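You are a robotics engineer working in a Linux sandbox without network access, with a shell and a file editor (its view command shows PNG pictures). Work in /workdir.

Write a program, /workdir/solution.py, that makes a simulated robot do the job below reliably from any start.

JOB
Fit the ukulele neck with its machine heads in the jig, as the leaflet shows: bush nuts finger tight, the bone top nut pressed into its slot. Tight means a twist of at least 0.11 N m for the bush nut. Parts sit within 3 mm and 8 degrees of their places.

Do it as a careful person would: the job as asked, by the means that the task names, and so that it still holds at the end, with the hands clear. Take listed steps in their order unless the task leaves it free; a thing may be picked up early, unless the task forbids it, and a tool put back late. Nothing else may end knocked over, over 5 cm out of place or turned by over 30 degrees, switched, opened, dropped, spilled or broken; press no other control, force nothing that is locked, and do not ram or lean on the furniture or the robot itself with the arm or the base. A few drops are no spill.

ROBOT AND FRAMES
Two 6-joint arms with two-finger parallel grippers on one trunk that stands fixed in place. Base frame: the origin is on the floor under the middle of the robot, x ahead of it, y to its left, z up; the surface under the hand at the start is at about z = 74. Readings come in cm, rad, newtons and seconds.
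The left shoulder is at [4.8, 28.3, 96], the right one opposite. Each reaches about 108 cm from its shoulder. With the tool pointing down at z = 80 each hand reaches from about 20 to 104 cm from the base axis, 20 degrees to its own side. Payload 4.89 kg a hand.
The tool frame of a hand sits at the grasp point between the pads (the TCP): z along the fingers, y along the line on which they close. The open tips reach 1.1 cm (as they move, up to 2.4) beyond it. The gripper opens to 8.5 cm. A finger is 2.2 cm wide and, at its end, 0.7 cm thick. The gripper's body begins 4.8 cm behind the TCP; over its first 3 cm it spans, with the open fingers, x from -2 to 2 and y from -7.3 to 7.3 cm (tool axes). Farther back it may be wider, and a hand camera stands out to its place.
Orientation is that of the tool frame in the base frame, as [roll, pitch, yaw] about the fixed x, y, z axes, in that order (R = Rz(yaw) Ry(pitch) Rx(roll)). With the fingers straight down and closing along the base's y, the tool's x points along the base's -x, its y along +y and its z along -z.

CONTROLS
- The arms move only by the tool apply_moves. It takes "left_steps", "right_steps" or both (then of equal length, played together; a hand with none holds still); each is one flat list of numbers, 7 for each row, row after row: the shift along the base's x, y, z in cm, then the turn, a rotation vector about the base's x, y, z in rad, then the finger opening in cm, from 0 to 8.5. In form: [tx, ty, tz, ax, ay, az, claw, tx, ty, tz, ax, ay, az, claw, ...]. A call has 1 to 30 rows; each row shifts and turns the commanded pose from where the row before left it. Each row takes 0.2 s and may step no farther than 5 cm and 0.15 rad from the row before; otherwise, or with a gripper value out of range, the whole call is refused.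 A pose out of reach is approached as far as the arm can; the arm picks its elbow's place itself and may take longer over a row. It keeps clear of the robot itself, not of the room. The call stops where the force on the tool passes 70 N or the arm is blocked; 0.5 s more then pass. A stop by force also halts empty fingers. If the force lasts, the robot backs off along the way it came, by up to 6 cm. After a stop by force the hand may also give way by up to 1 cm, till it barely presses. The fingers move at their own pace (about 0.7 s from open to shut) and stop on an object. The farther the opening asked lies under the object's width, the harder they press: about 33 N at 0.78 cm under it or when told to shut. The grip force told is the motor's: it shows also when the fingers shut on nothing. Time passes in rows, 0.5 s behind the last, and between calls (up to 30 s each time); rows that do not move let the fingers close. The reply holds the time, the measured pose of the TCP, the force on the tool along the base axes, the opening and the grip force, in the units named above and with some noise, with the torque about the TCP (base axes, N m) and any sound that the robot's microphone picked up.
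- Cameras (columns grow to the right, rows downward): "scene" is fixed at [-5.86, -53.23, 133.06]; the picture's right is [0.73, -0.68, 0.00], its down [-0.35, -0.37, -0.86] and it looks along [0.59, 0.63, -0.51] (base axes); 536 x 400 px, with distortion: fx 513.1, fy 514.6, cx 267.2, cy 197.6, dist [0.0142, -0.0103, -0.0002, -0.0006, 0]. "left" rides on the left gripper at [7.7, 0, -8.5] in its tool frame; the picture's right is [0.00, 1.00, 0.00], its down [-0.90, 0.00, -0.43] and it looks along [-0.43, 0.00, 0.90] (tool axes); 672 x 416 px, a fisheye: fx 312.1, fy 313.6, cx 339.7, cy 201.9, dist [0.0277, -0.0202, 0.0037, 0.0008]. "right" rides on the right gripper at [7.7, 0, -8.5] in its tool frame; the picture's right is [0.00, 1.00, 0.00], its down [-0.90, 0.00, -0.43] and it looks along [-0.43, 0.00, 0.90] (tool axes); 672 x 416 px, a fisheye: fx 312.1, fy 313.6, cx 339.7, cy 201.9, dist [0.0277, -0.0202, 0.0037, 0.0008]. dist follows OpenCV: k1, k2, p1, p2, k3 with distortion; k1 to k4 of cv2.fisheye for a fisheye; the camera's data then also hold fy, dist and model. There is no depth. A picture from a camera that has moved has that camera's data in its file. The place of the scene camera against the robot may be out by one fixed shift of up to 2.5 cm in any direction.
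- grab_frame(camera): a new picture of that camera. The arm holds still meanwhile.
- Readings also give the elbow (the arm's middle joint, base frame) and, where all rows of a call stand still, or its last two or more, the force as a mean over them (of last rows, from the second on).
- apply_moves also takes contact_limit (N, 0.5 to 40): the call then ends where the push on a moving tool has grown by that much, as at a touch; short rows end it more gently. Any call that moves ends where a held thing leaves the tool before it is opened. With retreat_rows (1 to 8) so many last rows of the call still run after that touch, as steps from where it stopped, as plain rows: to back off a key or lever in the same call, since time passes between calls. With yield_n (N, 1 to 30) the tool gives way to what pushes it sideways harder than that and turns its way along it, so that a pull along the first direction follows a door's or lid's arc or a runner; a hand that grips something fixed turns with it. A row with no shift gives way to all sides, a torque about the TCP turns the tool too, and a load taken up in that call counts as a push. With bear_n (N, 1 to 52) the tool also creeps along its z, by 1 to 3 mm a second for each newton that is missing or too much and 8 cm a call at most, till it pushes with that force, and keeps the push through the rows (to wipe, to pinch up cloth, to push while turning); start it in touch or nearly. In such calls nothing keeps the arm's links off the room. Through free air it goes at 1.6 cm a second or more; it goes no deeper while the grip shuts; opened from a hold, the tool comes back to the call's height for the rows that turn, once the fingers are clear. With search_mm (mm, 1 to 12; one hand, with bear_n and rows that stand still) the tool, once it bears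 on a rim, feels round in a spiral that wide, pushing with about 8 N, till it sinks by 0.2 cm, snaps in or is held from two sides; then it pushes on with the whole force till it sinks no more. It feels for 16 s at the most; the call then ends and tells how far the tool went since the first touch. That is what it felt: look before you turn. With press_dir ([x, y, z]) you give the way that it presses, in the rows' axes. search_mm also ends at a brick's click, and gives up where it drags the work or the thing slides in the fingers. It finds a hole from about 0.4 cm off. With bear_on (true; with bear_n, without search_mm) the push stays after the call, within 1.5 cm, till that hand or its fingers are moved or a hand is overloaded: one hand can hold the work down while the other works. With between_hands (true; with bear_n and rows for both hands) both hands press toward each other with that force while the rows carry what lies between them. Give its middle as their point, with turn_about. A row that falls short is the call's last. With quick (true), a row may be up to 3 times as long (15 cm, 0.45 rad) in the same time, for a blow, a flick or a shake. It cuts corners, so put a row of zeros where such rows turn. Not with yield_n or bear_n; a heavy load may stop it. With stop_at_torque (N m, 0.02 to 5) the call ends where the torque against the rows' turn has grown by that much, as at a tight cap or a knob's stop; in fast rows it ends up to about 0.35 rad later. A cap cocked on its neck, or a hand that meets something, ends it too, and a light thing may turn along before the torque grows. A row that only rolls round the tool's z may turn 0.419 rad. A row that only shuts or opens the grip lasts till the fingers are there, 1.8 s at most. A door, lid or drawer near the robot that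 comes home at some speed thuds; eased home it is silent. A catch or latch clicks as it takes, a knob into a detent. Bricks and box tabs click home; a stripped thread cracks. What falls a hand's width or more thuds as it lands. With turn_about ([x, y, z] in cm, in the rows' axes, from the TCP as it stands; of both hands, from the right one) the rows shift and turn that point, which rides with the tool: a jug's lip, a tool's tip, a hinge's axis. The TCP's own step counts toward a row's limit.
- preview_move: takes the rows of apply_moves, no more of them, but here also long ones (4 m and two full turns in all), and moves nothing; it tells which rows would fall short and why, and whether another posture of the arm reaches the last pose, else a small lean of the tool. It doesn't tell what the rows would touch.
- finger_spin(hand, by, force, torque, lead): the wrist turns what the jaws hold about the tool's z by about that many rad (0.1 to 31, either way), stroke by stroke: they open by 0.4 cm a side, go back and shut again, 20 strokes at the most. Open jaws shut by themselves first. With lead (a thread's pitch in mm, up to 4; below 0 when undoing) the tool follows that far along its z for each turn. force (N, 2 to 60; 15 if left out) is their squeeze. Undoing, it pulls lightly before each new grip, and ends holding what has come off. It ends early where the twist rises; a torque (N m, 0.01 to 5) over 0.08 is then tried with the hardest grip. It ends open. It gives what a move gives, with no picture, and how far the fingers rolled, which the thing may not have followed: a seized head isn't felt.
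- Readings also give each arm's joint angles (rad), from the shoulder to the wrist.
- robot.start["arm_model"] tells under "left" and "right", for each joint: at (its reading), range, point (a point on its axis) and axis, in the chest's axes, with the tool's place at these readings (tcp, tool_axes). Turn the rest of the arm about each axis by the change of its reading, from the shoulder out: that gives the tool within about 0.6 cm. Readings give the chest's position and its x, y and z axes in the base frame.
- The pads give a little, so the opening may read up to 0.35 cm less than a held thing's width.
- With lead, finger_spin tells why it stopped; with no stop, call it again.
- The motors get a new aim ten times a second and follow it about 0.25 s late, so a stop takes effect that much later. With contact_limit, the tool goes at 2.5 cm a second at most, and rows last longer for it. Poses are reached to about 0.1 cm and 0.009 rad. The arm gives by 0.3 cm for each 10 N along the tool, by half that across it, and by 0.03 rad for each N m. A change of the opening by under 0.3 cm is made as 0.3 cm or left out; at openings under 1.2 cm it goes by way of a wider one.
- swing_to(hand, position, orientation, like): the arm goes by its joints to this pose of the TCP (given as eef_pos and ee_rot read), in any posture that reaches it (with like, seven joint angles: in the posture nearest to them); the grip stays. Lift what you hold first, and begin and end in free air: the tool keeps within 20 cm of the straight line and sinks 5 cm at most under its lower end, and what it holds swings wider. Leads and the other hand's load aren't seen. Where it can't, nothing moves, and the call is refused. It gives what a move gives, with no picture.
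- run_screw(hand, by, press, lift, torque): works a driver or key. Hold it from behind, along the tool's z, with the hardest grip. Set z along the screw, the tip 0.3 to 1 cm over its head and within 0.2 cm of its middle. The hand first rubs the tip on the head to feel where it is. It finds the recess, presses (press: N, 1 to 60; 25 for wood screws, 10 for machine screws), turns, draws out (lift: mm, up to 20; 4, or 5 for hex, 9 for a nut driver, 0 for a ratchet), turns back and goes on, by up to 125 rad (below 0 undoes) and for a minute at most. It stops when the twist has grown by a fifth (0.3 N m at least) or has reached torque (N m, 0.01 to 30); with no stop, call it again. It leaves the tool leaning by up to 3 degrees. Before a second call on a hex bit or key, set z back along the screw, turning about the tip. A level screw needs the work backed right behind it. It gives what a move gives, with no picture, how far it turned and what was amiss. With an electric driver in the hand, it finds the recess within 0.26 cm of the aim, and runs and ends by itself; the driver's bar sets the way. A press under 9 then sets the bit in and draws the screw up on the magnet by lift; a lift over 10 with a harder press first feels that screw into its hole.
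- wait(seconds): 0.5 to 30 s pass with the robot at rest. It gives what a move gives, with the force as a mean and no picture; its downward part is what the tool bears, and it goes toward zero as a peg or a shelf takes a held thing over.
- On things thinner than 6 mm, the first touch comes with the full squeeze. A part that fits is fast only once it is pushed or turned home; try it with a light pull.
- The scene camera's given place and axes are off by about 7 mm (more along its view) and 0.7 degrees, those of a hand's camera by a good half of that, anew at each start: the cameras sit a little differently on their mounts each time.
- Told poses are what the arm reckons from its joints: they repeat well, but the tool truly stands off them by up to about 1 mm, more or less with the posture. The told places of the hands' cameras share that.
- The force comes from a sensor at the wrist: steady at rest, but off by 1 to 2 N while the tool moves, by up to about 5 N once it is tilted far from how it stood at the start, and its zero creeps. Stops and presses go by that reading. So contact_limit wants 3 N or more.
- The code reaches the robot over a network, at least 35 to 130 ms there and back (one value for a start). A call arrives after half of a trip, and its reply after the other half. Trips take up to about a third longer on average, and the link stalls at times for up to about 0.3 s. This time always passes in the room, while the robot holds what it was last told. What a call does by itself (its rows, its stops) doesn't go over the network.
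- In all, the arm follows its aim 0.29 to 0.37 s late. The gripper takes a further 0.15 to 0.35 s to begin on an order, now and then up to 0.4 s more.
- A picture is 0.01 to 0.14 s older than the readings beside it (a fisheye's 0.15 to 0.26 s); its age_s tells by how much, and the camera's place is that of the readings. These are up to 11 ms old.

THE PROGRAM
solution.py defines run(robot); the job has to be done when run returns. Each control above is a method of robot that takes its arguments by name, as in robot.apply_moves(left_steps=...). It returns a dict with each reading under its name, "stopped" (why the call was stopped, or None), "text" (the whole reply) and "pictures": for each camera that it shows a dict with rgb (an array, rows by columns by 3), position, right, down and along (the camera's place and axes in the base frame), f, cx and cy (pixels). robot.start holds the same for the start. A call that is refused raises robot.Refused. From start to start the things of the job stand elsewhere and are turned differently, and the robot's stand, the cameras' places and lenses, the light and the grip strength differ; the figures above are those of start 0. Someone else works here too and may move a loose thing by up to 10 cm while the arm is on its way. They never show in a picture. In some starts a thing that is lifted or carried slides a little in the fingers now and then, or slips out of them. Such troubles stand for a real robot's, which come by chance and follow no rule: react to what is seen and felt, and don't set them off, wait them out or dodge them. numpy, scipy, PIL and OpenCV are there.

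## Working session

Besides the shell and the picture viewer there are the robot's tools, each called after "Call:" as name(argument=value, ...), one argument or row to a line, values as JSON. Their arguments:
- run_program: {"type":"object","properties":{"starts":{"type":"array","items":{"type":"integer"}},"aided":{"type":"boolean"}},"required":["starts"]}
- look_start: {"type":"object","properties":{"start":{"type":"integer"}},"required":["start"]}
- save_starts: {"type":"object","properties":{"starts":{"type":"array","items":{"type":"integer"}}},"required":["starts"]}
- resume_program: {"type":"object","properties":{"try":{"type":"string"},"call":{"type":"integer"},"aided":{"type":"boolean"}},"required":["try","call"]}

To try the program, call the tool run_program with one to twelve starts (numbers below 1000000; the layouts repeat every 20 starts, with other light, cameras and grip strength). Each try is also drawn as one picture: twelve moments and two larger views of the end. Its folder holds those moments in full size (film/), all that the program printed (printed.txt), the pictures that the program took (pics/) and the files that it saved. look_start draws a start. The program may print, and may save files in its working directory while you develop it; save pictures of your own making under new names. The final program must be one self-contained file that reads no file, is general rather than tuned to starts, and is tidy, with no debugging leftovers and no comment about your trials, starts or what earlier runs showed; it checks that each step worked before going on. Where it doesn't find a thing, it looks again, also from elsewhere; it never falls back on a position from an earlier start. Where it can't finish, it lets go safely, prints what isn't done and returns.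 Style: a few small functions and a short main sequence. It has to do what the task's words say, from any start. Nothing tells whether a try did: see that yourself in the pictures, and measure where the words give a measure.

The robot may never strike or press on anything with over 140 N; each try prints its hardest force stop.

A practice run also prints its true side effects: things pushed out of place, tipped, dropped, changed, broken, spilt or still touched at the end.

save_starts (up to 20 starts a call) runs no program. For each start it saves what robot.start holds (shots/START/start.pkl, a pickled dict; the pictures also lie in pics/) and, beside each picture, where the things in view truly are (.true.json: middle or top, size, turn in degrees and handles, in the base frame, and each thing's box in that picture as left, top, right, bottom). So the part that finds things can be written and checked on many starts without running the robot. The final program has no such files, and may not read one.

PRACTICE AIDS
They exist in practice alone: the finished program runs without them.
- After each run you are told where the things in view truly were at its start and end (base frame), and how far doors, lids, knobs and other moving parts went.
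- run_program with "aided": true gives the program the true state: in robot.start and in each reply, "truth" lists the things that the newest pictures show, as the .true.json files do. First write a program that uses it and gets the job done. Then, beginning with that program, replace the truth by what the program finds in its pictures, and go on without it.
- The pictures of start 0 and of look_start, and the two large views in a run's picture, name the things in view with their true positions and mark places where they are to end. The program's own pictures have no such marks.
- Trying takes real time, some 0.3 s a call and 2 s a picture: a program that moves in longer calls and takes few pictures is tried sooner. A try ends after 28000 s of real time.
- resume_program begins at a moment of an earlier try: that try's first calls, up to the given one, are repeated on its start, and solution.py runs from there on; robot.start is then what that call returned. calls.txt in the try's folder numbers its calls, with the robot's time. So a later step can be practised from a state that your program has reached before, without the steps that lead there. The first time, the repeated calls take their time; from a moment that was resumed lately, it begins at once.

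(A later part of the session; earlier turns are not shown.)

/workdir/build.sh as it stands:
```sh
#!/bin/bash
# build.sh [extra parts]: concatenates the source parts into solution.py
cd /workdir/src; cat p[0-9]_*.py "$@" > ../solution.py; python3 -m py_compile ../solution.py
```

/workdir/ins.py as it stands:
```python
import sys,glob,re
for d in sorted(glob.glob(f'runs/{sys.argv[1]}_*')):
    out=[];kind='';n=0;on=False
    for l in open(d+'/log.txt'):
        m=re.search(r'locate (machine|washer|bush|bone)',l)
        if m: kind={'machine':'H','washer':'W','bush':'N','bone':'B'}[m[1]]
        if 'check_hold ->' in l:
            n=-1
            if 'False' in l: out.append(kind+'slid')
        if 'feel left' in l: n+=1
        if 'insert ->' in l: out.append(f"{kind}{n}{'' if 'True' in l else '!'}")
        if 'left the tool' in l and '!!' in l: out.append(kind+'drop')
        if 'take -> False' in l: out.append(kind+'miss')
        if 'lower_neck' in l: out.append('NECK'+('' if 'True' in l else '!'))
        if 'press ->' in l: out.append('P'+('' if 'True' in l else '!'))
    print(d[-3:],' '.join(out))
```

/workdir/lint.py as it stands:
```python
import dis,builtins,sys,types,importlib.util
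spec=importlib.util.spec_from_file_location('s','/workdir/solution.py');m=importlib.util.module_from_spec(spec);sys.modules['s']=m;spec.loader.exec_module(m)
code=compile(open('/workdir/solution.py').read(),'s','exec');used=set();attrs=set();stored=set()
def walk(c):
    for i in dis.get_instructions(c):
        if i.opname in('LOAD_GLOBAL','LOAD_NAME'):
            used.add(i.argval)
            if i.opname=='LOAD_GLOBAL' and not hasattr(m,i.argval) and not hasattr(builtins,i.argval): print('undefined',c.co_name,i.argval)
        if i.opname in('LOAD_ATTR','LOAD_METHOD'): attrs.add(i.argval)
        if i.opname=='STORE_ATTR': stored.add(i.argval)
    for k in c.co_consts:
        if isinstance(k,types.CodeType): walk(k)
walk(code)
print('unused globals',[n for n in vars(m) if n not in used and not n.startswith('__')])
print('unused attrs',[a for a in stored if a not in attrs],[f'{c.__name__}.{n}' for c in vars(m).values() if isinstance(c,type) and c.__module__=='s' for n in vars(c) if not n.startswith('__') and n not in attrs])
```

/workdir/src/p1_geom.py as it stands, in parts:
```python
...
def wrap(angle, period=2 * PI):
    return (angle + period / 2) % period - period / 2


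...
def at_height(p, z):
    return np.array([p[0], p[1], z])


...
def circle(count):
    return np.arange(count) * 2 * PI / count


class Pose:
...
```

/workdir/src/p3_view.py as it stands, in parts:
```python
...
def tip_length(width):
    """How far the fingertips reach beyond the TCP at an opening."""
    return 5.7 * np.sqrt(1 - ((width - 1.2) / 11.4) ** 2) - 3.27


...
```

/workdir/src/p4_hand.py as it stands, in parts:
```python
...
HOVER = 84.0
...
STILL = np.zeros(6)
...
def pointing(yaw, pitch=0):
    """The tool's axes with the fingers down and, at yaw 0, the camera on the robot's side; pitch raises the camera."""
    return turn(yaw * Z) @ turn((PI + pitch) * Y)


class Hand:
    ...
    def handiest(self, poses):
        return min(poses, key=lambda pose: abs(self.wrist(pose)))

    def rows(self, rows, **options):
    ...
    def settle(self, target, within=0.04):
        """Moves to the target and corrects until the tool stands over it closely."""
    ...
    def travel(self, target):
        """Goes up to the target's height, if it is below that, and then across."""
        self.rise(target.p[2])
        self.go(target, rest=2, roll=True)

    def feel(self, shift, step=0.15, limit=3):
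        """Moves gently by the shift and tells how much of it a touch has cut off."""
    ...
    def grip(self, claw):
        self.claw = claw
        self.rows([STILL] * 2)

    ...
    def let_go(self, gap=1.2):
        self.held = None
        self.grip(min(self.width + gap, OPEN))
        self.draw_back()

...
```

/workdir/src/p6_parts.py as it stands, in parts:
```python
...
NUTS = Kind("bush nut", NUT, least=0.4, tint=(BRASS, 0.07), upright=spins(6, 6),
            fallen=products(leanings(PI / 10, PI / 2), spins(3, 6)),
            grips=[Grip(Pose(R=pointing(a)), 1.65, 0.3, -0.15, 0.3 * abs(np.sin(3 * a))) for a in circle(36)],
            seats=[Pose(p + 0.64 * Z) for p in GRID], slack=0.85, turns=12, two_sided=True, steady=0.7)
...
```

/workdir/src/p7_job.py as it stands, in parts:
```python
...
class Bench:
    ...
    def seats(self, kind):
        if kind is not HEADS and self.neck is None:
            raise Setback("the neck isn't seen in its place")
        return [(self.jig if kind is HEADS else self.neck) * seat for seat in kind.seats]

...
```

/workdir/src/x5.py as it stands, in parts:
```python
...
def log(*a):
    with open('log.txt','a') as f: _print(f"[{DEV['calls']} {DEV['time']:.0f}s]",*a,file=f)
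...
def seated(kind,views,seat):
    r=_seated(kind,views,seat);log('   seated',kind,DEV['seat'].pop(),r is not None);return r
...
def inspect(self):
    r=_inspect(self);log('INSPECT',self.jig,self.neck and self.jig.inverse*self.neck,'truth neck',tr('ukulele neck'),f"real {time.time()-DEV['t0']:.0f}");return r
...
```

View /workdir/v/a.png

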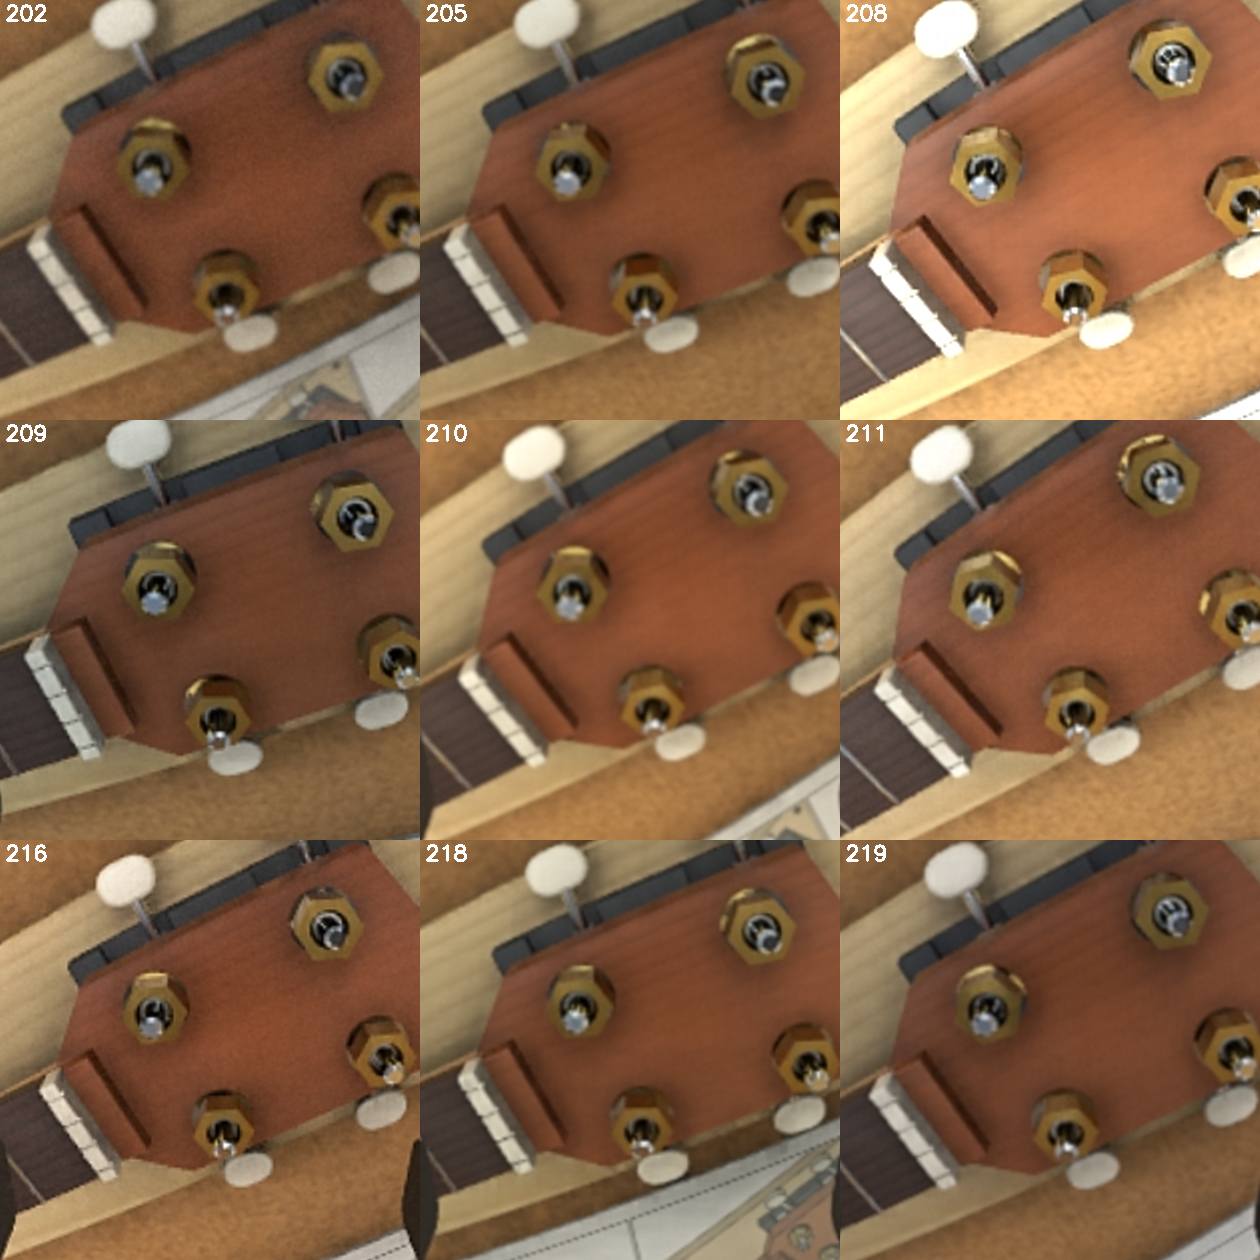

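```bash
cd /workdir && cat > src/x12.py <<'EOF'

# ---- dev: measure the twist of finished nuts
def measure(bench):
    h=bench.left;V=bench.inspect()
    for seat,way in zip(bench.seats(NUTS)[:2],(1,-1)):
        nut=seated(NUTS,V,seat)
        tool=h.handiest(Pose(seat.p+(tip_length(1.6)-.08)*Z,pointing(nut.yaw+a)) for a in circle(6))
        h.claw=2.7;h.travel(Pose(at_height(seat.p,HOVER),tool.R));h.settle(tool+2.6*Z,.07);h.feel(-2.6*Z,.3);h.settle(tool)
        def tq():
            r=[]
            for _ in range(3): h.rows([STILL]*2);r.append(h.reply['left_torque'][2])
            return np.mean(r)
        t0=tq();y0=h.pose.yaw;h.grip(0);out=[f"grip {tq()-t0:.3f}"]
        for k in range(9):
            h.rows([np.r_[0,0,0,0,0,-way*.03]]);out.append(f"{np.degrees(wrap(h.pose.yaw-y0)):.0f}:{tq()-t0:.3f}")
        log('TWIST','tighten' if way>0 else 'loosen',*out);h.let_go(1)
    return True
STEPS=STEPS+(('measure',measure,1),)
EOF
./build.sh && python3 lint.py; ./build.sh x5.py x12.py
```

```text
unused globals ['run']
unused attrs [] []
```

Call:
run_program(
  starts=[220,221,223,224,226,227,232,233,234,235],
  aided=true,
)

```text
start 220: the program ran to its end; ended at 2566 s after 1203 calls; force stops 0; side effects: none; picture: runs/052_start220/film.png
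truly, at the start (base frame, cm): ukulele neck middle [41.0, -5.2, 76.7], turned -90.0 degrees; machine head middle [60.1, 23.0, 76.3], turned 54.0 degrees; bush washer middle [53.3, -7.5, 75.7], turned -90.0 degrees; machine head middle [52.2, 16.6, 76.3], turned -58.0 degrees; bush washer middle [53.3, -11.7, 75.7], turned -90.0 degrees; machine head middle [50.1, 26.0, 76.3], turned 55.0 degrees; bush washer middle [53.3, -15.9, 75.7], turned -90.0 degrees; machine head middle [49.7, 0.7, 76.3], turned -60.0 degrees; bush washer middle [53.3, -20.1, 75.7], turned -90.0 degrees; bush nut middle [34.4, -1.8, 74.4], turned -151.0 degrees; bush nut middle [35.4, 2.8, 74.4], turned -4.0 degrees; bush nut middle [48.7, 11.0, 74.4], turned -80.0 degrees; bush nut middle [52.0, -4.2, 74.9], turned -76.0 degrees; bone top nut middle [57.0, -30.0, 74.5], turned -153.0 degrees; address label middle [58.8, 34.0, 81.5], turned -90.0 degrees; label feeder middle [63.1, 34.0, 77.7], turned -90.0 degrees
truly, at the end (base frame, cm): ukulele neck middle [64.0, -5.2, 77.5], turned -90.0 degrees; machine head middle [67.5, 12.0, 77.5], turned -92.0 degrees; bush washer middle [66.1, 12.2, 77.8], turned -121.0 degrees; machine head middle [60.5, 12.4, 77.5], turned 88.0 degrees; bush washer middle [66.1, 7.0, 77.8], turned 57.0 degrees; machine head middle [60.4, 7.2, 77.5], turned 89.0 degrees; bush washer middle [61.9, 12.2, 77.8], turned -122.0 degrees; machine head middle [67.5, 6.8, 77.5], turned -92.0 degrees; bush washer middle [61.9, 7.0, 77.8], turned -120.0 degrees; bush nut middle [66.1, 7.0, 78.3], turned 162.0 degrees; bush nut middle [61.9, 12.2, 78.3], turned 77.0 degrees; bush nut middle [61.9, 7.0, 78.3], turned 175.0 degrees; bush nut middle [66.1, 12.2, 78.3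], turned 128.0 degrees; bone top nut middle [64.0, 3.3, 78.6], turned -90.0 degrees; blue mailer right outer wall middle [48.2, 50.2, 74.1], turned to -0.0 degrees (shut 90.0, open 0.0); new board middle [52.5, -50.0, 75.2], turned -90.0 degrees
truly, parts that move: blue mailer right outer wall turns from 90 (shut) to 0 (open) degrees: -0 at the start, -0 to -0 on the way, -0 at the end; blue mailer right wall top turns from 90 (shut) to 0 (open) degrees: -0 at the start, -0 to -0 on the way, -0 at the end; blue mailer right inner wall turns from 90 (shut) to 0 (open) degrees: -0 at the start, -0 to -0 on the way, -0 at the end
Trying again: stopped in row 6 (left hand): the held thing left the tool; the commanded pose is now the measured one
Done: machine heads into the jig
Done: neck onto the posts
Trying again: stopped in row 1 (left hand): the held thing left the tool; the commanded pose is now the measured one
Done: washers onto the posts
Done: bush nuts onto the posts
Done: bush nuts tight
Done: bone nut into its slot
Done: measure

start 221: the program ran to its end; ended at 1974 s after 853 calls; force stops 0; side effects: none; picture: runs/052_start221/film.png
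truly, at the start (base frame, cm): ukulele neck middle [54.3, -13.5, 76.7], turned -7.0 degrees; machine head middle [47.8, 8.9, 76.3], turned 26.0 degrees; bush washer middle [53.3, -7.5, 75.7], turned -90.0 degrees; machine head middle [39.4, 17.8, 76.3], turned 38.0 degrees; bush washer middle [53.3, -11.7, 75.8], turned -90.0 degrees; machine head middle [62.7, 23.8, 76.3], turned -55.0 degrees; bush washer middle [53.2, -16.2, 75.7], turned -93.0 degrees; machine head middle [49.0, 18.5, 76.3], turned 30.0 degrees; bush washer middle [53.3, -20.1, 75.7], turned -90.0 degrees; bush nut middle [46.9, -0.3, 74.4], turned 164.0 degrees; bush nut middle [52.9, -30.9, 74.4], turned -162.0 degrees; bush nut middle [53.6, -1.3, 74.4], turned -118.0 degrees; bush nut middle [54.2, -24.2, 75.2], turned 1.0 degrees; bone top nut middle [41.2, -27.8, 74.5], turned 59.0 degrees; address label middle [58.8, 34.0, 81.5], turned -90.0 degrees; new board middle [52.5, -50.0, 75.2], turned -90.0 degrees
truly, at the end (base frame, cm): ukulele neck middle [64.1, -5.2, 77.5], turned -90.0 degrees; machine head middle [60.5, 7.2, 77.5], turned 89.0 degrees; bush washer middle [66.1, 7.0, 77.8], turned -121.0 degrees; machine head middle [67.5, 6.8, 77.5], turned -92.0 degrees; bush washer middle [66.1, 12.2, 77.8], turned -120.0 degrees; machine head middle [67.5, 12.0, 77.5], turned -92.0 degrees; bush washer middle [61.9, 7.0, 77.8], turned -114.0 degrees; machine head middle [60.5, 12.4, 77.5], turned 88.0 degrees; bush washer middle [61.9, 12.2, 77.8], turned -120.0 degrees; bush nut middle [66.1, 12.2, 78.3], turned 98.0 degrees; bush nut middle [61.9, 7.0, 78.3], turned 57.0 degrees; bush nut middle [66.1, 7.0, 78.3], turned -139.0 degrees; bush nut middle [61.9, 12.2, 78.3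], turned 149.0 degrees; bone top nut middle [64.1, 3.3, 78.6], turned -90.0 degrees; new board middle [52.5, -50.0, 75.2], turned -90.0 degrees; blue mailer right front ear middle [40.3, 51.3, 74.1], turned to -0.0 degrees (shut 90.0, open 0.0)
truly, parts that move: blue mailer right outer wall turns from 90 (shut) to 0 (open) degrees: -0 at the start, -0 to -0 on the way, -0 at the end; blue mailer right wall top turns from 90 (shut) to 0 (open) degrees: -0 at the start, -0 to -0 on the way, -0 at the end; blue mailer right inner wall turns from 90 (shut) to 0 (open) degrees: -0 at the start, -0 to -0 on the way, -0 at the end; blue mailer right lid wing turns from 90 (shut) to 0 (open) degrees: 0 at the start, 0 to 0 on the way, 0 at the end; blue mailer right front ear turns from 90 (shut) to 0 (open) degrees: -0 at the start, -0 to -0 on the way, -0 at the end
Done: machine heads into the jig
Done: neck onto the posts
Done: washers onto the posts
Trying again: a bush nut isn't where it was last seen
Done: bush nuts onto the posts
Done: bush nuts tight
Done: bone nut into its slot
Done: measure

start 223: the program ran to its end; ended at 2180 s after 975 calls; force stops 0; side effects: none; picture: runs/052_start223/film.png
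truly, at the start (base frame, cm): ukulele neck middle [45.9, 1.3, 76.7], turned -90.0 degrees; machine head middle [52.2, 26.8, 76.3], turned -169.0 degrees; bush washer middle [58.3, -2.5, 75.7], turned -90.0 degrees; machine head middle [62.2, 22.5, 76.3], turned -161.0 degrees; bush washer middle [58.3, -6.7, 75.7], turned -90.0 degrees; machine head middle [53.5, 6.1, 76.3], turned -163.0 degrees; bush washer middle [58.3, -10.9, 75.7], turned -90.0 degrees; machine head middle [60.4, 8.8, 76.3], turned 138.0 degrees; bush washer middle [58.3, -15.1, 75.7], turned -90.0 degrees; bush nut middle [52.0, -10.7, 74.8], turned -85.0 degrees; bush nut middle [62.4, -23.5, 74.4], turned -167.0 degrees; bush nut middle [61.7, 2.4, 74.4], turned -44.0 degrees; bush nut middle [50.1, -24.3, 74.4], turned 161.0 degrees; bone top nut middle [40.0, 3.1, 74.5], turned 12.0 degrees; back plate middle [67.0, -43.0, 74.8], turned -90.0 degrees; address label middle [63.8, 39.0, 81.5], turned -90.0 degrees
truly, at the end (base frame, cm): ukulele neck middle [69.0, -0.2, 77.5], turned -90.0 degrees; machine head middle [65.5, 17.4, 77.5], turned 88.0 degrees; bush washer middle [66.9, 12.0, 77.8], turned -117.0 degrees; machine head middle [72.5, 17.0, 77.5], turned -92.0 degrees; bush washer middle [71.1, 17.2, 77.8], turned -114.0 degrees; machine head middle [72.5, 11.8, 77.5], turned -92.0 degrees; bush washer middle [66.9, 17.2, 77.8], turned -135.0 degrees; machine head middle [65.4, 12.2, 77.5], turned 89.0 degrees; bush washer middle [71.1, 12.0, 77.8], turned -119.0 degrees; bush nut middle [71.1, 17.2, 78.3], turned 41.0 degrees; bush nut middle [71.1, 12.0, 78.3], turned 102.0 degrees; bush nut middle [66.9, 17.2, 78.3], turned 88.0 degrees; bush nut middle [66.9, 12.0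, 78.3], turned 57.0 degrees; bone top nut middle [69.0, 8.3, 78.6], turned 90.0 degrees; blue mailer right front ear middle [45.3, 56.3, 74.1], turned to -0.0 degrees (shut 90.0, open 0.0); blue mailer right inner wall middle [53.2, 48.9, 74.1], turned to -0.0 degrees (shut 90.0, open 0.0)
truly, parts that move: blue mailer right front ear turns from 90 (shut) to 0 (open) degrees: -0 at the start, -0 to -0 on the way, -0 at the end; blue mailer right wall top turns from 90 (shut) to 0 (open) degrees: -0 at the start, -0 to -0 on the way, -0 at the end; blue mailer right inner wall turns from 90 (shut) to 0 (open) degrees: -0 at the start, -0 to -0 on the way, -0 at the end
Trying again: a machine head isn't where it was last seen
Trying again: stopped in row 7 (left hand): the held thing left the tool; the commanded pose is now the measured one
Done: machine heads into the jig
Done: neck onto the posts
Done: washers onto the posts
Done: bush nuts onto the posts
Done: bush nuts tight
Done: bone nut into its slot
Done: measure

start 224: the program ran to its end; ended at 2222 s after 1069 calls; force stops 0; side effects: none; picture: runs/052_start224/film.png
truly, at the start (base frame, cm): ukulele neck middle [51.0, 4.8, 76.7], turned -90.0 degrees; machine head middle [64.6, 28.7, 76.3], turned -73.0 degrees; bush washer middle [61.6, 4.5, 75.7], turned -88.0 degrees; machine head middle [59.6, 22.6, 76.3], turned 63.0 degrees; bush washer middle [61.8, 0.3, 75.7], turned -88.0 degrees; machine head middle [48.3, 30.4, 76.3], turned 51.0 degrees; bush washer middle [61.9, -3.9, 75.7], turned -88.0 degrees; machine head middle [55.6, 33.8, 76.3], turned -45.0 degrees; bush washer middle [62.1, -8.1, 75.7], turned -88.0 degrees; bush nut middle [44.5, 2.8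, 74.4], turned -85.0 degrees; bush nut middle [62.3, 10.1, 74.4], turned -7.0 degrees; bush nut middle [60.4, 17.6, 74.4], turned 71.0 degrees; bush nut middle [59.6, -19.7, 74.4], turned -177.0 degrees; bone top nut middle [67.0, -22.0, 74.6], turned 151.0 degrees; address label middle [68.8, 44.0, 81.5], turned -90.0 degrees; new board middle [62.5, -40.0, 75.2], turned -90.0 degrees
truly, at the end (base frame, cm): ukulele neck middle [74.1, 4.8, 77.5], turned -90.0 degrees; machine head middle [77.5, 22.0, 77.5], turned -92.0 degrees; bush washer middle [76.1, 22.2, 77.8], turned -119.0 degrees; machine head middle [70.5, 22.4, 77.5], turned 88.0 degrees; bush washer middle [76.1, 17.0, 77.8], turned -121.0 degrees; machine head middle [77.5, 16.8, 77.5], turned -92.0 degrees; bush washer middle [71.9, 22.2, 77.8], turned -125.0 degrees; machine head middle [70.5, 17.2, 77.5], turned 89.0 degrees; bush washer middle [71.9, 17.0, 77.8], turned -117.0 degrees; bush nut middle [76.1, 22.2, 78.3], turned -139.0 degrees; bush nut middle [71.9, 22.2, 78.3], turned -31.0 degrees; bush nut middle [71.9, 17.0, 78.3], turned -69.0 degrees; bush nut middle [76.1, 17.0, 78.3], turned 38.0 degrees; bone top nut middle [74.0, 13.3, 78.6], turned -90.0 degrees; phaser pedal middle [65.0, -56.0, 78.3], turned -90.0 degrees; address label middle [68.8, 44.0, 81.5], turned -90.0 degrees
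truly, parts that move: blue mailer right front ear turns from 90 (shut) to 0 (open) degrees: -0 at the start, -0 to -0 on the way, -0 at the end; blue mailer right inner wall turns from 90 (shut) to 0 (open) degrees: -0 at the start, -0 to -0 on the way, -0 at the end; blue mailer right wall top turns from 90 (shut) to 0 (open) degrees: -0 at the start, -0 to -0 on the way, -0 at the end
Trying again: a machine head isn't where it was last seen
Done: machine heads into the jig
Done: neck onto the posts
Done: washers onto the posts
Done: bush nuts onto the posts
Done: bush nuts tight
solution.py:685: RuntimeWarning: invalid value encountered in divide
  return np.max(1 - lights[:, 4:-4].min(1) / lights[:, [0, 1, -2, -1]].mean(1)) - 0.03
Trying again: stopped in row 6 (right hand): the held thing left the tool; the commanded pose is now the measured one
Done: bone nut into its slot
Done: measure

start 226: the program ran to its end; ended at 2147 s after 961 calls; force stops 0; side effects: none; picture: runs/052_start226/film.png
truly, at the start (base frame, cm): ukulele neck middle [51.5, 6.7, 76.7], turned 93.0 degrees; machine head middle [61.7, 14.0, 76.3], turned -171.0 degrees; bush washer middle [63.3, -7.5, 75.7], turned -90.0 degrees; machine head middle [62.4, 25.3, 76.3], turned -164.0 degrees; bush washer middle [63.3, -11.7, 75.7], turned -90.0 degrees; machine head middle [62.5, 4.8, 76.3], turned 94.0 degrees; bush washer middle [63.3, -15.9, 75.7], turned -90.0 degrees; machine head middle [60.9, 0.1, 76.3], turned -93.0 degrees; bush washer middle [63.3, -20.1, 75.7], turned -90.0 degrees; bush nut middle [45.1, -20.4, 74.4], turned 162.0 degrees; bush nut middle [70.1, -29.2, 74.4], turned -19.0 degrees; bush nut middle [59.8, -29.8, 74.4], turned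 32.0 degrees; bush nut middle [63.5, -3.9, 74.4], turned 49.0 degrees; bone top nut middle [56.3, -18.6, 74.5], turned -172.0 degrees; fittings board middle [61.5, -16.5, 74.8], turned -90.0 degrees; neck stand middle [51.0, -6.8, 74.8], turned -90.0 degrees
truly, at the end (base frame, cm): ukulele neck middle [73.9, -5.2, 77.5], turned -90.0 degrees; machine head middle [70.5, 7.2, 77.5], turned 89.0 degrees; bush washer middle [71.9, 7.0, 77.8], turned -110.0 degrees; machine head middle [77.5, 6.8, 77.5], turned -91.0 degrees; bush washer middle [71.9, 12.3, 77.8], turned -126.0 degrees; machine head middle [70.5, 12.4, 77.5], turned 88.0 degrees; bush washer middle [76.1, 7.0, 77.8], turned -120.0 degrees; machine head middle [77.5, 12.0, 77.5], turned -92.0 degrees; bush washer middle [76.1, 12.2, 77.8], turned -121.0 degrees; bush nut middle [71.9, 12.2, 78.3], turned 90.0 degrees; bush nut middle [76.1, 12.2, 78.3], turned -77.0 degrees; bush nut middle [71.9, 7.0, 78.3], turned 177.0 degrees; bush nut middle [76.1, 7.0, 78.3], turned -67.0 degrees; bone top nut middle [74.0, 3.4, 78.6], turned 90.0 degrees; blue mailer right front ear middle [50.3, 51.3, 74.1], turned to -0.0 degrees (shut 90.0, open 0.0); blue mailer right outer wall middle [58.2, 50.2, 74.1], turned to -0.0 degrees (shut 90.0, open 0.0)
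truly, parts that move: blue mailer right front ear turns from 90 (shut) to 0 (open) degrees: -0 at the start, -0 to -0 on the way, -0 at the end; blue mailer front wall turns from 90 (shut) to 0 (open) degrees: 0 at the start, 0 to 0 on the way, 0 at the end; blue mailer right inner wall turns from 90 (shut) to 0 (open) degrees: -0 at the start, -0 to -0 on the way, -0 at the end; blue mailer right outer wall turns from 90 (shut) to 0 (open) degrees: -0 at the start, -0 to -0 on the way, -0 at the end; blue mailer right wall top turns from 90 (shut) to 0 (open) degrees: -0 at the start, -0 to -0 on the way, -0 at the end; blue mailer right back ear turns from 90 (shut) to 0 (open) degrees: 0 at the start, 0 to 0 on the way, 0 at the end
Done: machine heads into the jig
Done: neck onto the posts
Trying again: a washer isn't where it was last seen
Done: washers onto the posts
Trying again: a bush nut isn't where it was last seen
Done: bush nuts onto the posts
Done: bush nuts tight
Done: bone nut into its slot
Done: measure

start 227: the program ran to its end; ended at 2131 s after 912 calls; force stops 0; side effects: none; picture: runs/052_start227/film.png
truly, at the start (base frame, cm): ukulele neck middle [46.0, -5.2, 76.7], turned -90.0 degrees; machine head middle [69.3, 22.4, 76.3], turned -103.0 degrees; bush washer middle [58.3, -7.5, 75.7], turned -90.0 degrees; machine head middle [50.4, 19.9, 76.3], turned -139.0 degrees; bush washer middle [58.3, -11.7, 75.7], turned -90.0 degrees; machine head middle [53.9, 0.9, 76.3], turned -17.0 degrees; bush washer middle [58.3, -15.9, 75.7], turned -90.0 degrees; machine head middle [60.1, 6.7, 76.3], turned 179.0 degrees; bush washer middle [58.3, -20.1, 75.7], turned -90.0 degrees; bush nut middle [58.8, 0.9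, 74.4], turned 20.0 degrees; bush nut middle [64.9, -29.9, 74.4], turned -67.0 degrees; bush nut middle [62.0, -10.5, 74.4], turned 74.0 degrees; bush nut middle [59.7, -2.8, 74.4], turned 167.0 degrees; bone top nut middle [52.6, -16.0, 75.3], turned 76.0 degrees; address label middle [63.8, 34.0, 81.5], turned -90.0 degrees; label feeder middle [68.1, 34.0, 77.7], turned -90.0 degrees
truly, at the end (base frame, cm): ukulele neck middle [69.0, -5.2, 77.5], turned -90.0 degrees; machine head middle [72.5, 12.0, 77.5], turned -92.0 degrees; bush washer middle [71.1, 12.2, 77.8], turned -108.0 degrees; machine head middle [65.5, 12.5, 77.5], turned 88.0 degrees; bush washer middle [71.1, 7.0, 77.8], turned -118.0 degrees; machine head middle [72.5, 6.8, 77.5], turned -92.0 degrees; bush washer middle [66.9, 7.0, 77.8], turned -116.0 degrees; machine head middle [65.5, 7.2, 77.5], turned 89.0 degrees; bush washer middle [66.9, 12.2, 77.8], turned -121.0 degrees; bush nut middle [66.9, 12.2, 78.3], turned -148.0 degrees; bush nut middle [71.1, 12.2, 78.3], turned -143.0 degrees; bush nut middle [71.1, 7.0, 78.3], turned -169.0 degrees; bush nut middle [66.9, 7.0, 78.3], turned 55.0 degrees; bone top nut middle [69.0, 3.3, 78.6], turned -90.0 degrees; blue mailer right front ear middle [45.3, 51.3, 74.1], turned to -0.0 degrees (shut 90.0, open 0.0); blue mailer right outer wall middle [53.2, 50.3, 74.1], turned to -0.0 degrees (shut 90.0, open 0.0)
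truly, parts that move: blue mailer right front ear turns from 90 (shut) to 0 (open) degrees: -0 at the start, -0 to -0 on the way, -0 at the end; blue mailer right outer wall turns from 90 (shut) to 0 (open) degrees: -0 at the start, -0 to -0 on the way, -0 at the end; blue mailer right inner wall turns from 90 (shut) to 0 (open) degrees: -0 at the start, -0 to -0 on the way, -0 at the end; blue mailer right wall top turns from 90 (shut) to 0 (open) degrees: -0 at the start, -0 to -0 on the way, -0 at the end
Trying again: a machine head isn't where it was last seen
Done: machine heads into the jig
Done: neck onto the posts
Done: washers onto the posts
Trying again: stopped in row 6 (right hand): the held thing left the tool; the commanded pose is now the measured one
Done: bush nuts onto the posts
Done: bush nuts tight
Done: bone nut into its slot
Done: measure

start 232: the program ran to its end; ended at 2417 s after 1159 calls; force stops 0; side effects: none; picture: runs/052_start232/film.png
truly, at the start (base frame, cm): ukulele neck middle [59.9, -7.2, 76.8], turned -160.0 degrees; machine head middle [63.3, 33.9, 76.3], turned -117.0 degrees; bush washer middle [58.3, 2.5, 75.7], turned -90.0 degrees; machine head middle [59.6, 18.5, 76.3], turned 157.0 degrees; bush washer middle [58.3, -1.7, 75.7], turned -90.0 degrees; machine head middle [48.4, 29.6, 76.3], turned 52.0 degrees; bush washer middle [58.3, -5.9, 75.7], turned -90.0 degrees; machine head middle [57.0, 11.6, 76.3], turned -71.0 degrees; bush washer middle [58.3, -10.1, 75.7], turned -90.0 degrees; bush nut middle [54.5, 2.5, 75.2], turned -90.0 degrees; bush nut middle [59.6, 6.3, 74.4], turned 7.0 degrees; bush nut middle [61.7, -6.3, 74.4], turned 63.0 degrees; bush nut middle [52.1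, -17.1, 74.8], turned 45.0 degrees; bone top nut middle [61.7, -17.7, 74.3], turned 18.0 degrees; address label middle [63.8, 44.0, 81.5], turned -90.0 degrees; new board middle [57.5, -40.0, 75.2], turned -90.0 degrees
truly, at the end (base frame, cm): ukulele neck middle [69.0, 4.8, 77.5], turned -90.0 degrees; machine head middle [72.5, 22.0, 77.5], turned -92.0 degrees; bush washer middle [66.9, 17.0, 77.8], turned -118.0 degrees; machine head middle [65.5, 17.2, 77.5], turned 89.0 degrees; bush washer middle [71.1, 22.2, 77.8], turned -120.0 degrees; machine head middle [65.5, 22.4, 77.5], turned 88.0 degrees; bush washer middle [71.1, 17.0, 77.8], turned -123.0 degrees; machine head middle [72.5, 16.8, 77.5], turned -92.0 degrees; bush washer middle [66.9, 22.2, 77.8], turned -123.0 degrees; bush nut middle [66.9, 22.2, 78.3], turned -155.0 degrees; bush nut middle [71.1, 17.0, 78.3], turned -140.0 degrees; bush nut middle [66.9, 17.0, 78.3], turned 27.0 degrees; bush nut middle [71.1, 22.2, 78.3], turned 160.0 degrees; bone top nut middle [69.0, 13.3, 78.6], turned -90.0 degrees; phaser pedal middle [60.0, -56.0, 78.3], turned -90.0 degrees; blue mailer right inner wall middle [53.2, 53.9, 74.1], turned to -0.0 degrees (shut 90.0, open 0.0)
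truly, parts that move: blue mailer right inner wall turns from 90 (shut) to 0 (open) degrees: -0 at the start, -0 to -0 on the way, -0 at the end
Done: machine heads into the jig
Done: neck onto the posts
Done: washers onto the posts
Done: bush nuts onto the posts
Done: bush nuts tight
Done: bone nut into its slot
Done: measure

start 233: the program ran to its end; ended at 2029 s after 902 calls; force stops 0; side effects: none; picture: runs/052_start233/film.png
truly, at the start (base frame, cm): ukulele neck middle [48.9, 1.4, 76.7], turned -86.0 degrees; machine head middle [66.5, 32.5, 76.3], turned 151.0 degrees; bush washer middle [63.3, 2.5, 75.7], turned -90.0 degrees; machine head middle [59.0, 17.6, 76.3], turned -12.0 degrees; bush washer middle [63.3, -1.7, 75.7], turned -90.0 degrees; machine head middle [49.0, 28.1, 76.3], turned 141.0 degrees; bush washer middle [63.3, -5.9, 75.7], turned -90.0 degrees; machine head middle [60.5, 11.2, 76.3], turned -89.0 degrees; bush washer middle [63.3, -10.1, 75.7], turned -90.0 degrees; bush nut middle [59.5, 6.6, 74.4], turned 112.0 degrees; bush nut middle [66.8, 10.3, 74.4], turned -94.0 degrees; bush nut middle [67.2, -18.0, 74.4], turned 57.0 degrees; bush nut middle [60.2, -18.9, 74.8], turned 12.0 degrees; bone top nut middle [65.6, -14.4, 75.2], turned -87.0 degrees; address label middle [68.8, 44.0, 81.5], turned -90.0 degrees; label feeder middle [73.1, 44.0, 77.7], turned -90.0 degrees
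truly, at the end (base frame, cm): ukulele neck middle [74.0, 4.8, 77.5], turned -90.0 degrees; machine head middle [77.5, 22.0, 77.5], turned -91.0 degrees; bush washer middle [76.1, 22.2, 77.8], turned -120.0 degrees; machine head middle [77.5, 16.8, 77.5], turned -91.0 degrees; bush washer middle [71.9, 22.2, 77.8], turned -122.0 degrees; machine head middle [70.5, 22.4, 77.5], turned 88.0 degrees; bush washer middle [76.1, 17.0, 77.8], turned -119.0 degrees; machine head middle [70.5, 17.2, 77.5], turned 89.0 degrees; bush washer middle [71.9, 17.0, 77.8], turned -118.0 degrees; bush nut middle [76.1, 17.0, 78.3], turned -20.0 degrees; bush nut middle [71.9, 17.0, 78.3], turned 54.0 degrees; bush nut middle [71.9, 22.2, 78.3], turned 148.0 degrees; bush nut middle [76.1, 22.2, 78.3], turned -138.0 degrees; bone top nut middle [74.0, 13.3, 78.6], turned -90.0 degrees; phaser pedal middle [65.0, -56.0, 78.3], turned -90.0 degrees; new board middle [62.5, -40.0, 75.2], turned -90.0 degrees
truly, parts that move: blue mailer right front ear turns from 90 (shut) to 0 (open) degrees: -0 at the start, -0 to -0 on the way, -0 at the end; blue mailer right inner wall turns from 90 (shut) to 0 (open) degrees: -0 at the start, -0 to -0 on the way, -0 at the end
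Done: machine heads into the jig
Done: neck onto the posts
Done: washers onto the posts
Done: bush nuts onto the posts
Done: bush nuts tight
solution.py:685: RuntimeWarning: invalid value encountered in divide
  return np.max(1 - lights[:, 4:-4].min(1) / lights[:, [0, 1, -2, -1]].mean(1)) - 0.03
Done: bone nut into its slot
Done: measure

start 234: the program ran to its end; ended at 3362 s after 1554 calls; force stops 0; side effects: none; picture: runs/052_start234/film.png
truly, at the start (base frame, cm): ukulele neck middle [55.0, -20.4, 76.5], turned -92.0 degrees; machine head middle [63.8, 21.7, 76.3], turned -53.0 degrees; bush washer middle [63.3, -2.5, 75.7], turned -90.0 degrees; machine head middle [61.2, 12.2, 76.3], turned -176.0 degrees; bush washer middle [63.3, -6.7, 75.7], turned -90.0 degrees; machine head middle [51.0, 30.3, 76.3], turned 47.0 degrees; bush washer middle [63.3, -10.9, 75.7], turned -90.0 degrees; machine head middle [62.9, 4.0, 76.3], turned -179.0 degrees; bush washer middle [63.3, -15.1, 75.7], turned -90.0 degrees; bush nut middle [45.3, 3.3, 74.4], turned -91.0 degrees; bush nut middle [45.0, -5.6, 74.4], turned 143.0 degrees; bush nut middle [67.4, 5.8, 74.4], turned -59.0 degrees; bush nut middle [56.4, -24.4, 74.5], turned -73.0 degrees; bone top nut middle [65.7, -24.1, 75.0], turned -150.0 degrees; new board middle [62.5, -45.0, 75.2], turned -90.0 degrees; back plate middle [72.0, -43.0, 74.8], turned -90.0 degrees
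truly, at the end (base frame, cm): ukulele neck middle [74.0, -0.2, 77.5], turned -90.0 degrees; machine head middle [77.5, 11.8, 77.5], turned -92.0 degrees; bush washer middle [76.1, 17.2, 77.8], turned -109.0 degrees; machine head middle [70.5, 17.4, 77.5], turned 88.0 degrees; machine head middle [77.5, 17.0, 77.5], turned -92.0 degrees; bush washer middle [71.9, 12.0, 77.8], turned -120.0 degrees; machine head middle [70.5, 12.2, 77.5], turned 88.0 degrees; bush washer middle [76.1, 12.0, 77.8], turned 60.0 degrees; bush nut middle [71.9, 17.2, 78.3], turned -138.0 degrees; bush nut middle [71.9, 12.0, 78.3], turned 101.0 degrees; bush nut middle [76.1, 17.2, 78.3], turned 161.0 degrees; bush nut middle [76.1, 12.0, 78.3], turned 161.0 degrees; bone top nut middle [62.6, 9.8, 74.3], turned -29.0 degrees; new board middle [62.5, -45.0, 75.2], turned -90.0 degrees; phaser pedal middle [65.0, -61.0, 78.3], turned -90.0 degrees; back plate middle [72.0, -43.0, 74.8], turned -90.0 degrees
truly, parts that move: blue mailer right front ear turns from 90 (shut) to 0 (open) degrees: -0 at the start, -0 to -0 on the way, -0 at the end; blue mailer right inner wall turns from 90 (shut) to 0 (open) degrees: -0 at the start, -0 to -0 on the way, -0 at the end; blue mailer right wall top turns from 90 (shut) to 0 (open) degrees: -0 at the start, -0 to -0 on the way, -0 at the end
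Trying again: stopped in row 8 (left hand): the held thing left the tool; the commanded pose is now the measured one
Done: machine heads into the jig
Done: neck onto the posts
Done: washers onto the posts
Done: bush nuts onto the posts
Done: bush nuts tight
Trying again: stopped in row 8 (left hand): the held thing left the tool; the commanded pose is now the measured one
solution.py:685: RuntimeWarning: invalid value encountered in divide
  return np.max(1 - lights[:, 4:-4].min(1) / lights[:, [0, 1, -2, -1]].mean(1)) - 0.03
Not done: bone nut into its slot; measure

start 235: the program ran to its end; ended at 2061 s after 970 calls; force stops 0; side effects: none; picture: runs/052_start235/film.png
truly, at the start (base frame, cm): ukulele neck middle [49.9, -8.2, 76.8], turned 97.0 degrees; machine head middle [51.7, 29.9, 76.3], turned -65.0 degrees; bush washer middle [63.3, 7.5, 75.7], turned -90.0 degrees; machine head middle [63.8, 43.4, 76.3], turned -15.0 degrees; bush washer middle [63.3, 3.3, 75.7], turned -90.0 degrees; machine head middle [60.3, 26.4, 76.3], turned 115.0 degrees; bush washer middle [63.3, -0.9, 75.7], turned -90.0 degrees; machine head middle [60.2, 15.0, 76.3], turned -104.0 degrees; bush washer middle [63.3, -5.1, 75.7], turned -90.0 degrees; bush nut middle [64.8, -8.9, 75.2], turned 135.0 degrees; bush nut middle [55.8, -15.9, 74.4], turned 110.0 degrees; bush nut middle [67.4, -5.2, 74.4], turned 56.0 degrees; bush nut middle [56.9, -10.7, 74.4], turned 165.0 degrees; bone top nut middle [64.2, -15.1, 74.5], turned -5.0 degrees; address label middle [68.8, 49.0, 81.5], turned -90.0 degrees; new board middle [62.5, -35.0, 75.2], turned -90.0 degrees
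truly, at the end (base frame, cm): ukulele neck middle [74.1, 9.8, 77.5], turned -90.0 degrees; machine head middle [70.5, 27.4, 77.5], turned 88.0 degrees; bush washer middle [76.1, 22.0, 77.8], turned -124.0 degrees; machine head middle [77.5, 27.0, 77.5], turned -92.0 degrees; bush washer middle [71.9, 22.0, 77.8], turned -117.0 degrees; machine head middle [77.5, 21.8, 77.5], turned -91.0 degrees; bush washer middle [76.1, 27.2, 77.8], turned -88.0 degrees; machine head middle [70.5, 22.2, 77.5], turned 89.0 degrees; bush washer middle [71.9, 27.2, 77.8], turned -89.0 degrees; bush nut middle [76.1, 27.2, 78.3], turned -50.0 degrees; bush nut middle [71.9, 27.2, 78.3], turned -21.0 degrees; bush nut middle [76.1, 22.0, 78.3], turned -18.0 degrees; bush nut middle [71.9, 22.0, 78.3], turned -44.0 degrees; bone top nut middle [74.0, 18.3, 78.6], turned 90.0 degrees; phaser pedal middle [65.0, -51.0, 78.3], turned -90.0 degrees; blue mailer right inner wall middle [58.2, 58.9, 74.1], turned to -0.0 degrees (shut 90.0, open 0.0)
truly, parts that move: blue mailer right inner wall turns from 90 (shut) to 0 (open) degrees: -0 at the start, -0 to -0 on the way, -0 at the end
Done: machine heads into the jig
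Done: neck onto the posts
Trying again: a washer isn't where it was last seen
Done: washers onto the posts
Done: bush nuts onto the posts
Done: bush nuts tight
solution.py:685: RuntimeWarning: invalid value encountered in divide
  return np.max(1 - lights[:, 4:-4].min(1) / lights[:, [0, 1, -2, -1]].mean(1)) - 0.03
Done: bone nut into its slot
Done: measure
```

```bash
cd /workdir; grep TWIST runs/052_*/log.txt | head -50; python3 ins.py 052
```

```text
runs/052_start220/log.txt:[1140 2484s] TWIST tighten grip 0.000 -1:0.070 -3:0.073 -5:0.070 -6:0.070 -8:0.087 -9:0.090 -11:0.093 -13:0.107 -15:0.107
runs/052_start220/log.txt:[1198 2555s] TWIST loosen grip 0.043 2:-0.023 3:-0.030 5:-0.030 7:-0.037 8:-0.037 10:-0.030 12:-0.013 13:-0.013 15:-0.020
runs/052_start221/log.txt:[793 1898s] TWIST tighten grip 0.013 -1:0.073 -3:0.073 -5:0.090 -6:0.070 -8:0.077 -10:0.067 -11:0.087 -13:0.120 -15:0.133
runs/052_start221/log.txt:[848 1963s] TWIST loosen grip 0.007 1:-0.017 3:-0.017 5:-0.003 7:-0.010 8:-0.003 10:-0.020 12:-0.017 13:-0.020 15:-0.020
runs/052_start223/log.txt:[913 2102s] TWIST tighten grip -0.020 -1:0.063 -3:0.063 -4:0.077 -6:0.070 -8:0.070 -10:0.093 -12:0.080 -13:0.107 -15:0.097
runs/052_start223/log.txt:[970 2169s] TWIST loosen grip 0.010 1:-0.003 3:0.007 5:0.003 6:0.000 8:0.000 10:0.000 12:-0.007 14:0.007 15:-0.017
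runs/052_start224/log.txt:[1012 2154s] TWIST tighten grip -0.050 -1:0.043 -3:0.040 -4:0.053 -6:0.050 -8:0.080 -9:0.067 -11:0.080 -13:0.093 -14:0.107
runs/052_start224/log.txt:[1064 2211s] TWIST loosen grip 0.000 1:-0.020 3:-0.007 5:-0.003 6:-0.017 8:-0.010 10:-0.007 11:-0.010 13:0.007 15:0.010
runs/052_start226/log.txt:[899 2070s] TWIST tighten grip -0.033 -1:0.043 -3:0.050 -4:0.057 -6:0.060 -8:0.073 -10:0.073 -12:0.070 -13:0.083 -15:0.097
runs/052_start226/log.txt:[956 2136s] TWIST loosen grip 0.020 1:-0.017 3:-0.020 5:-0.010 6:-0.010 8:-0.017 10:-0.010 12:-0.020 14:-0.003 15:-0.013
runs/052_start227/log.txt:[858 2061s] TWIST tighten grip -0.003 -1:0.047 -3:0.057 -5:0.050 -6:0.080 -8:0.090 -10:0.093 -11:0.097 -13:0.087 -15:0.073
runs/052_start227/log.txt:[907 2120s] TWIST loosen grip -0.003 1:-0.037 3:-0.050 5:-0.047 7:-0.037 8:-0.033 10:-0.037 12:-0.037 14:-0.033 15:-0.040
runs/052_start232/log.txt:[1105 2351s] TWIST tighten grip 0.037 -1:0.063 -3:0.077 -5:0.093 -7:0.100 -8:0.087 -10:0.107 -12:0.127 -13:0.140 -15:0.117
runs/052_start232/log.txt:[1154 2407s] TWIST loosen grip 0.000 2:-0.033 3:-0.020 5:-0.030 7:-0.010 8:-0.020 10:-0.010 12:-0.010 14:-0.017 16:-0.007
runs/052_start233/log.txt:[847 1962s] TWIST tighten grip -0.033 -1:0.050 -3:0.047 -5:0.077 -6:0.080 -8:0.070 -10:0.070 -12:0.077 -13:0.110 -15:0.130
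runs/052_start233/log.txt:[897 2018s] TWIST loosen grip -0.003 1:-0.020 3:-0.037 5:-0.040 7:-0.027 8:-0.033 10:0.013 12:-0.020 14:-0.030 15:-0.030
runs/052_start235/log.txt:[915 1994s] TWIST tighten grip 0.007 -2:0.060 -3:0.063 -5:0.063 -7:0.070 -9:0.087 -10:0.073 -12:0.090 -13:0.090 -15:0.097
runs/052_start235/log.txt:[965 2051s] TWIST loosen grip -0.020 1:-0.027 3:-0.047 5:-0.030 7:-0.017 8:-0.010 10:-0.020 12:-0.027 14:-0.010 15:-0.007
220 H1 H8 Hdrop H4 H11! H7 NECK W8 W1 Wslid Wdrop W3 W4 N1 N1 N1 N1 B1 P
221 H1 H1 H1 H1 NECK W1 W1 W1 W3 N1 Nmiss N1 N1 N1 B1 P
223 H1 Hdrop H1 H1 H5 NECK W1 W1 W4 W3 N1 N1 N1 N1 B1 P
224 H11! H1 H1 H5 H1 NECK W2 W1 W2 W1 N1 N1 N1 N1 Bdrop B1 P
226 H1 H3 H1 H1 NECK W1 W1 W1 W1 Nmiss N1 N1 N1 N1 B1 P
227 Hmiss H1 H4 H1 H1 NECK W1 W1 W1 W1 Ndrop N1 N1 N1 N1 B1 P
232 H1 H11! H1 H1 H9 NECK W1 W1 W1 W2 N1 N1 N1 N1 B1 P
233 H1 H1 H1 H1 NECK W1 W1 W1 W1 Nmiss N1 N1 N1 N1 B1 P
234 Hdrop H1 H1 Hmiss Hmiss Hmiss Hmiss H1 H1 NECK W3 W1 W1 W3 N1 N1 N1 N1 Bdrop
235 H1 H1 H11! H1 H1 NECK W1 W1 W1 W1 N1 N1 N1 N1 B1 P
```

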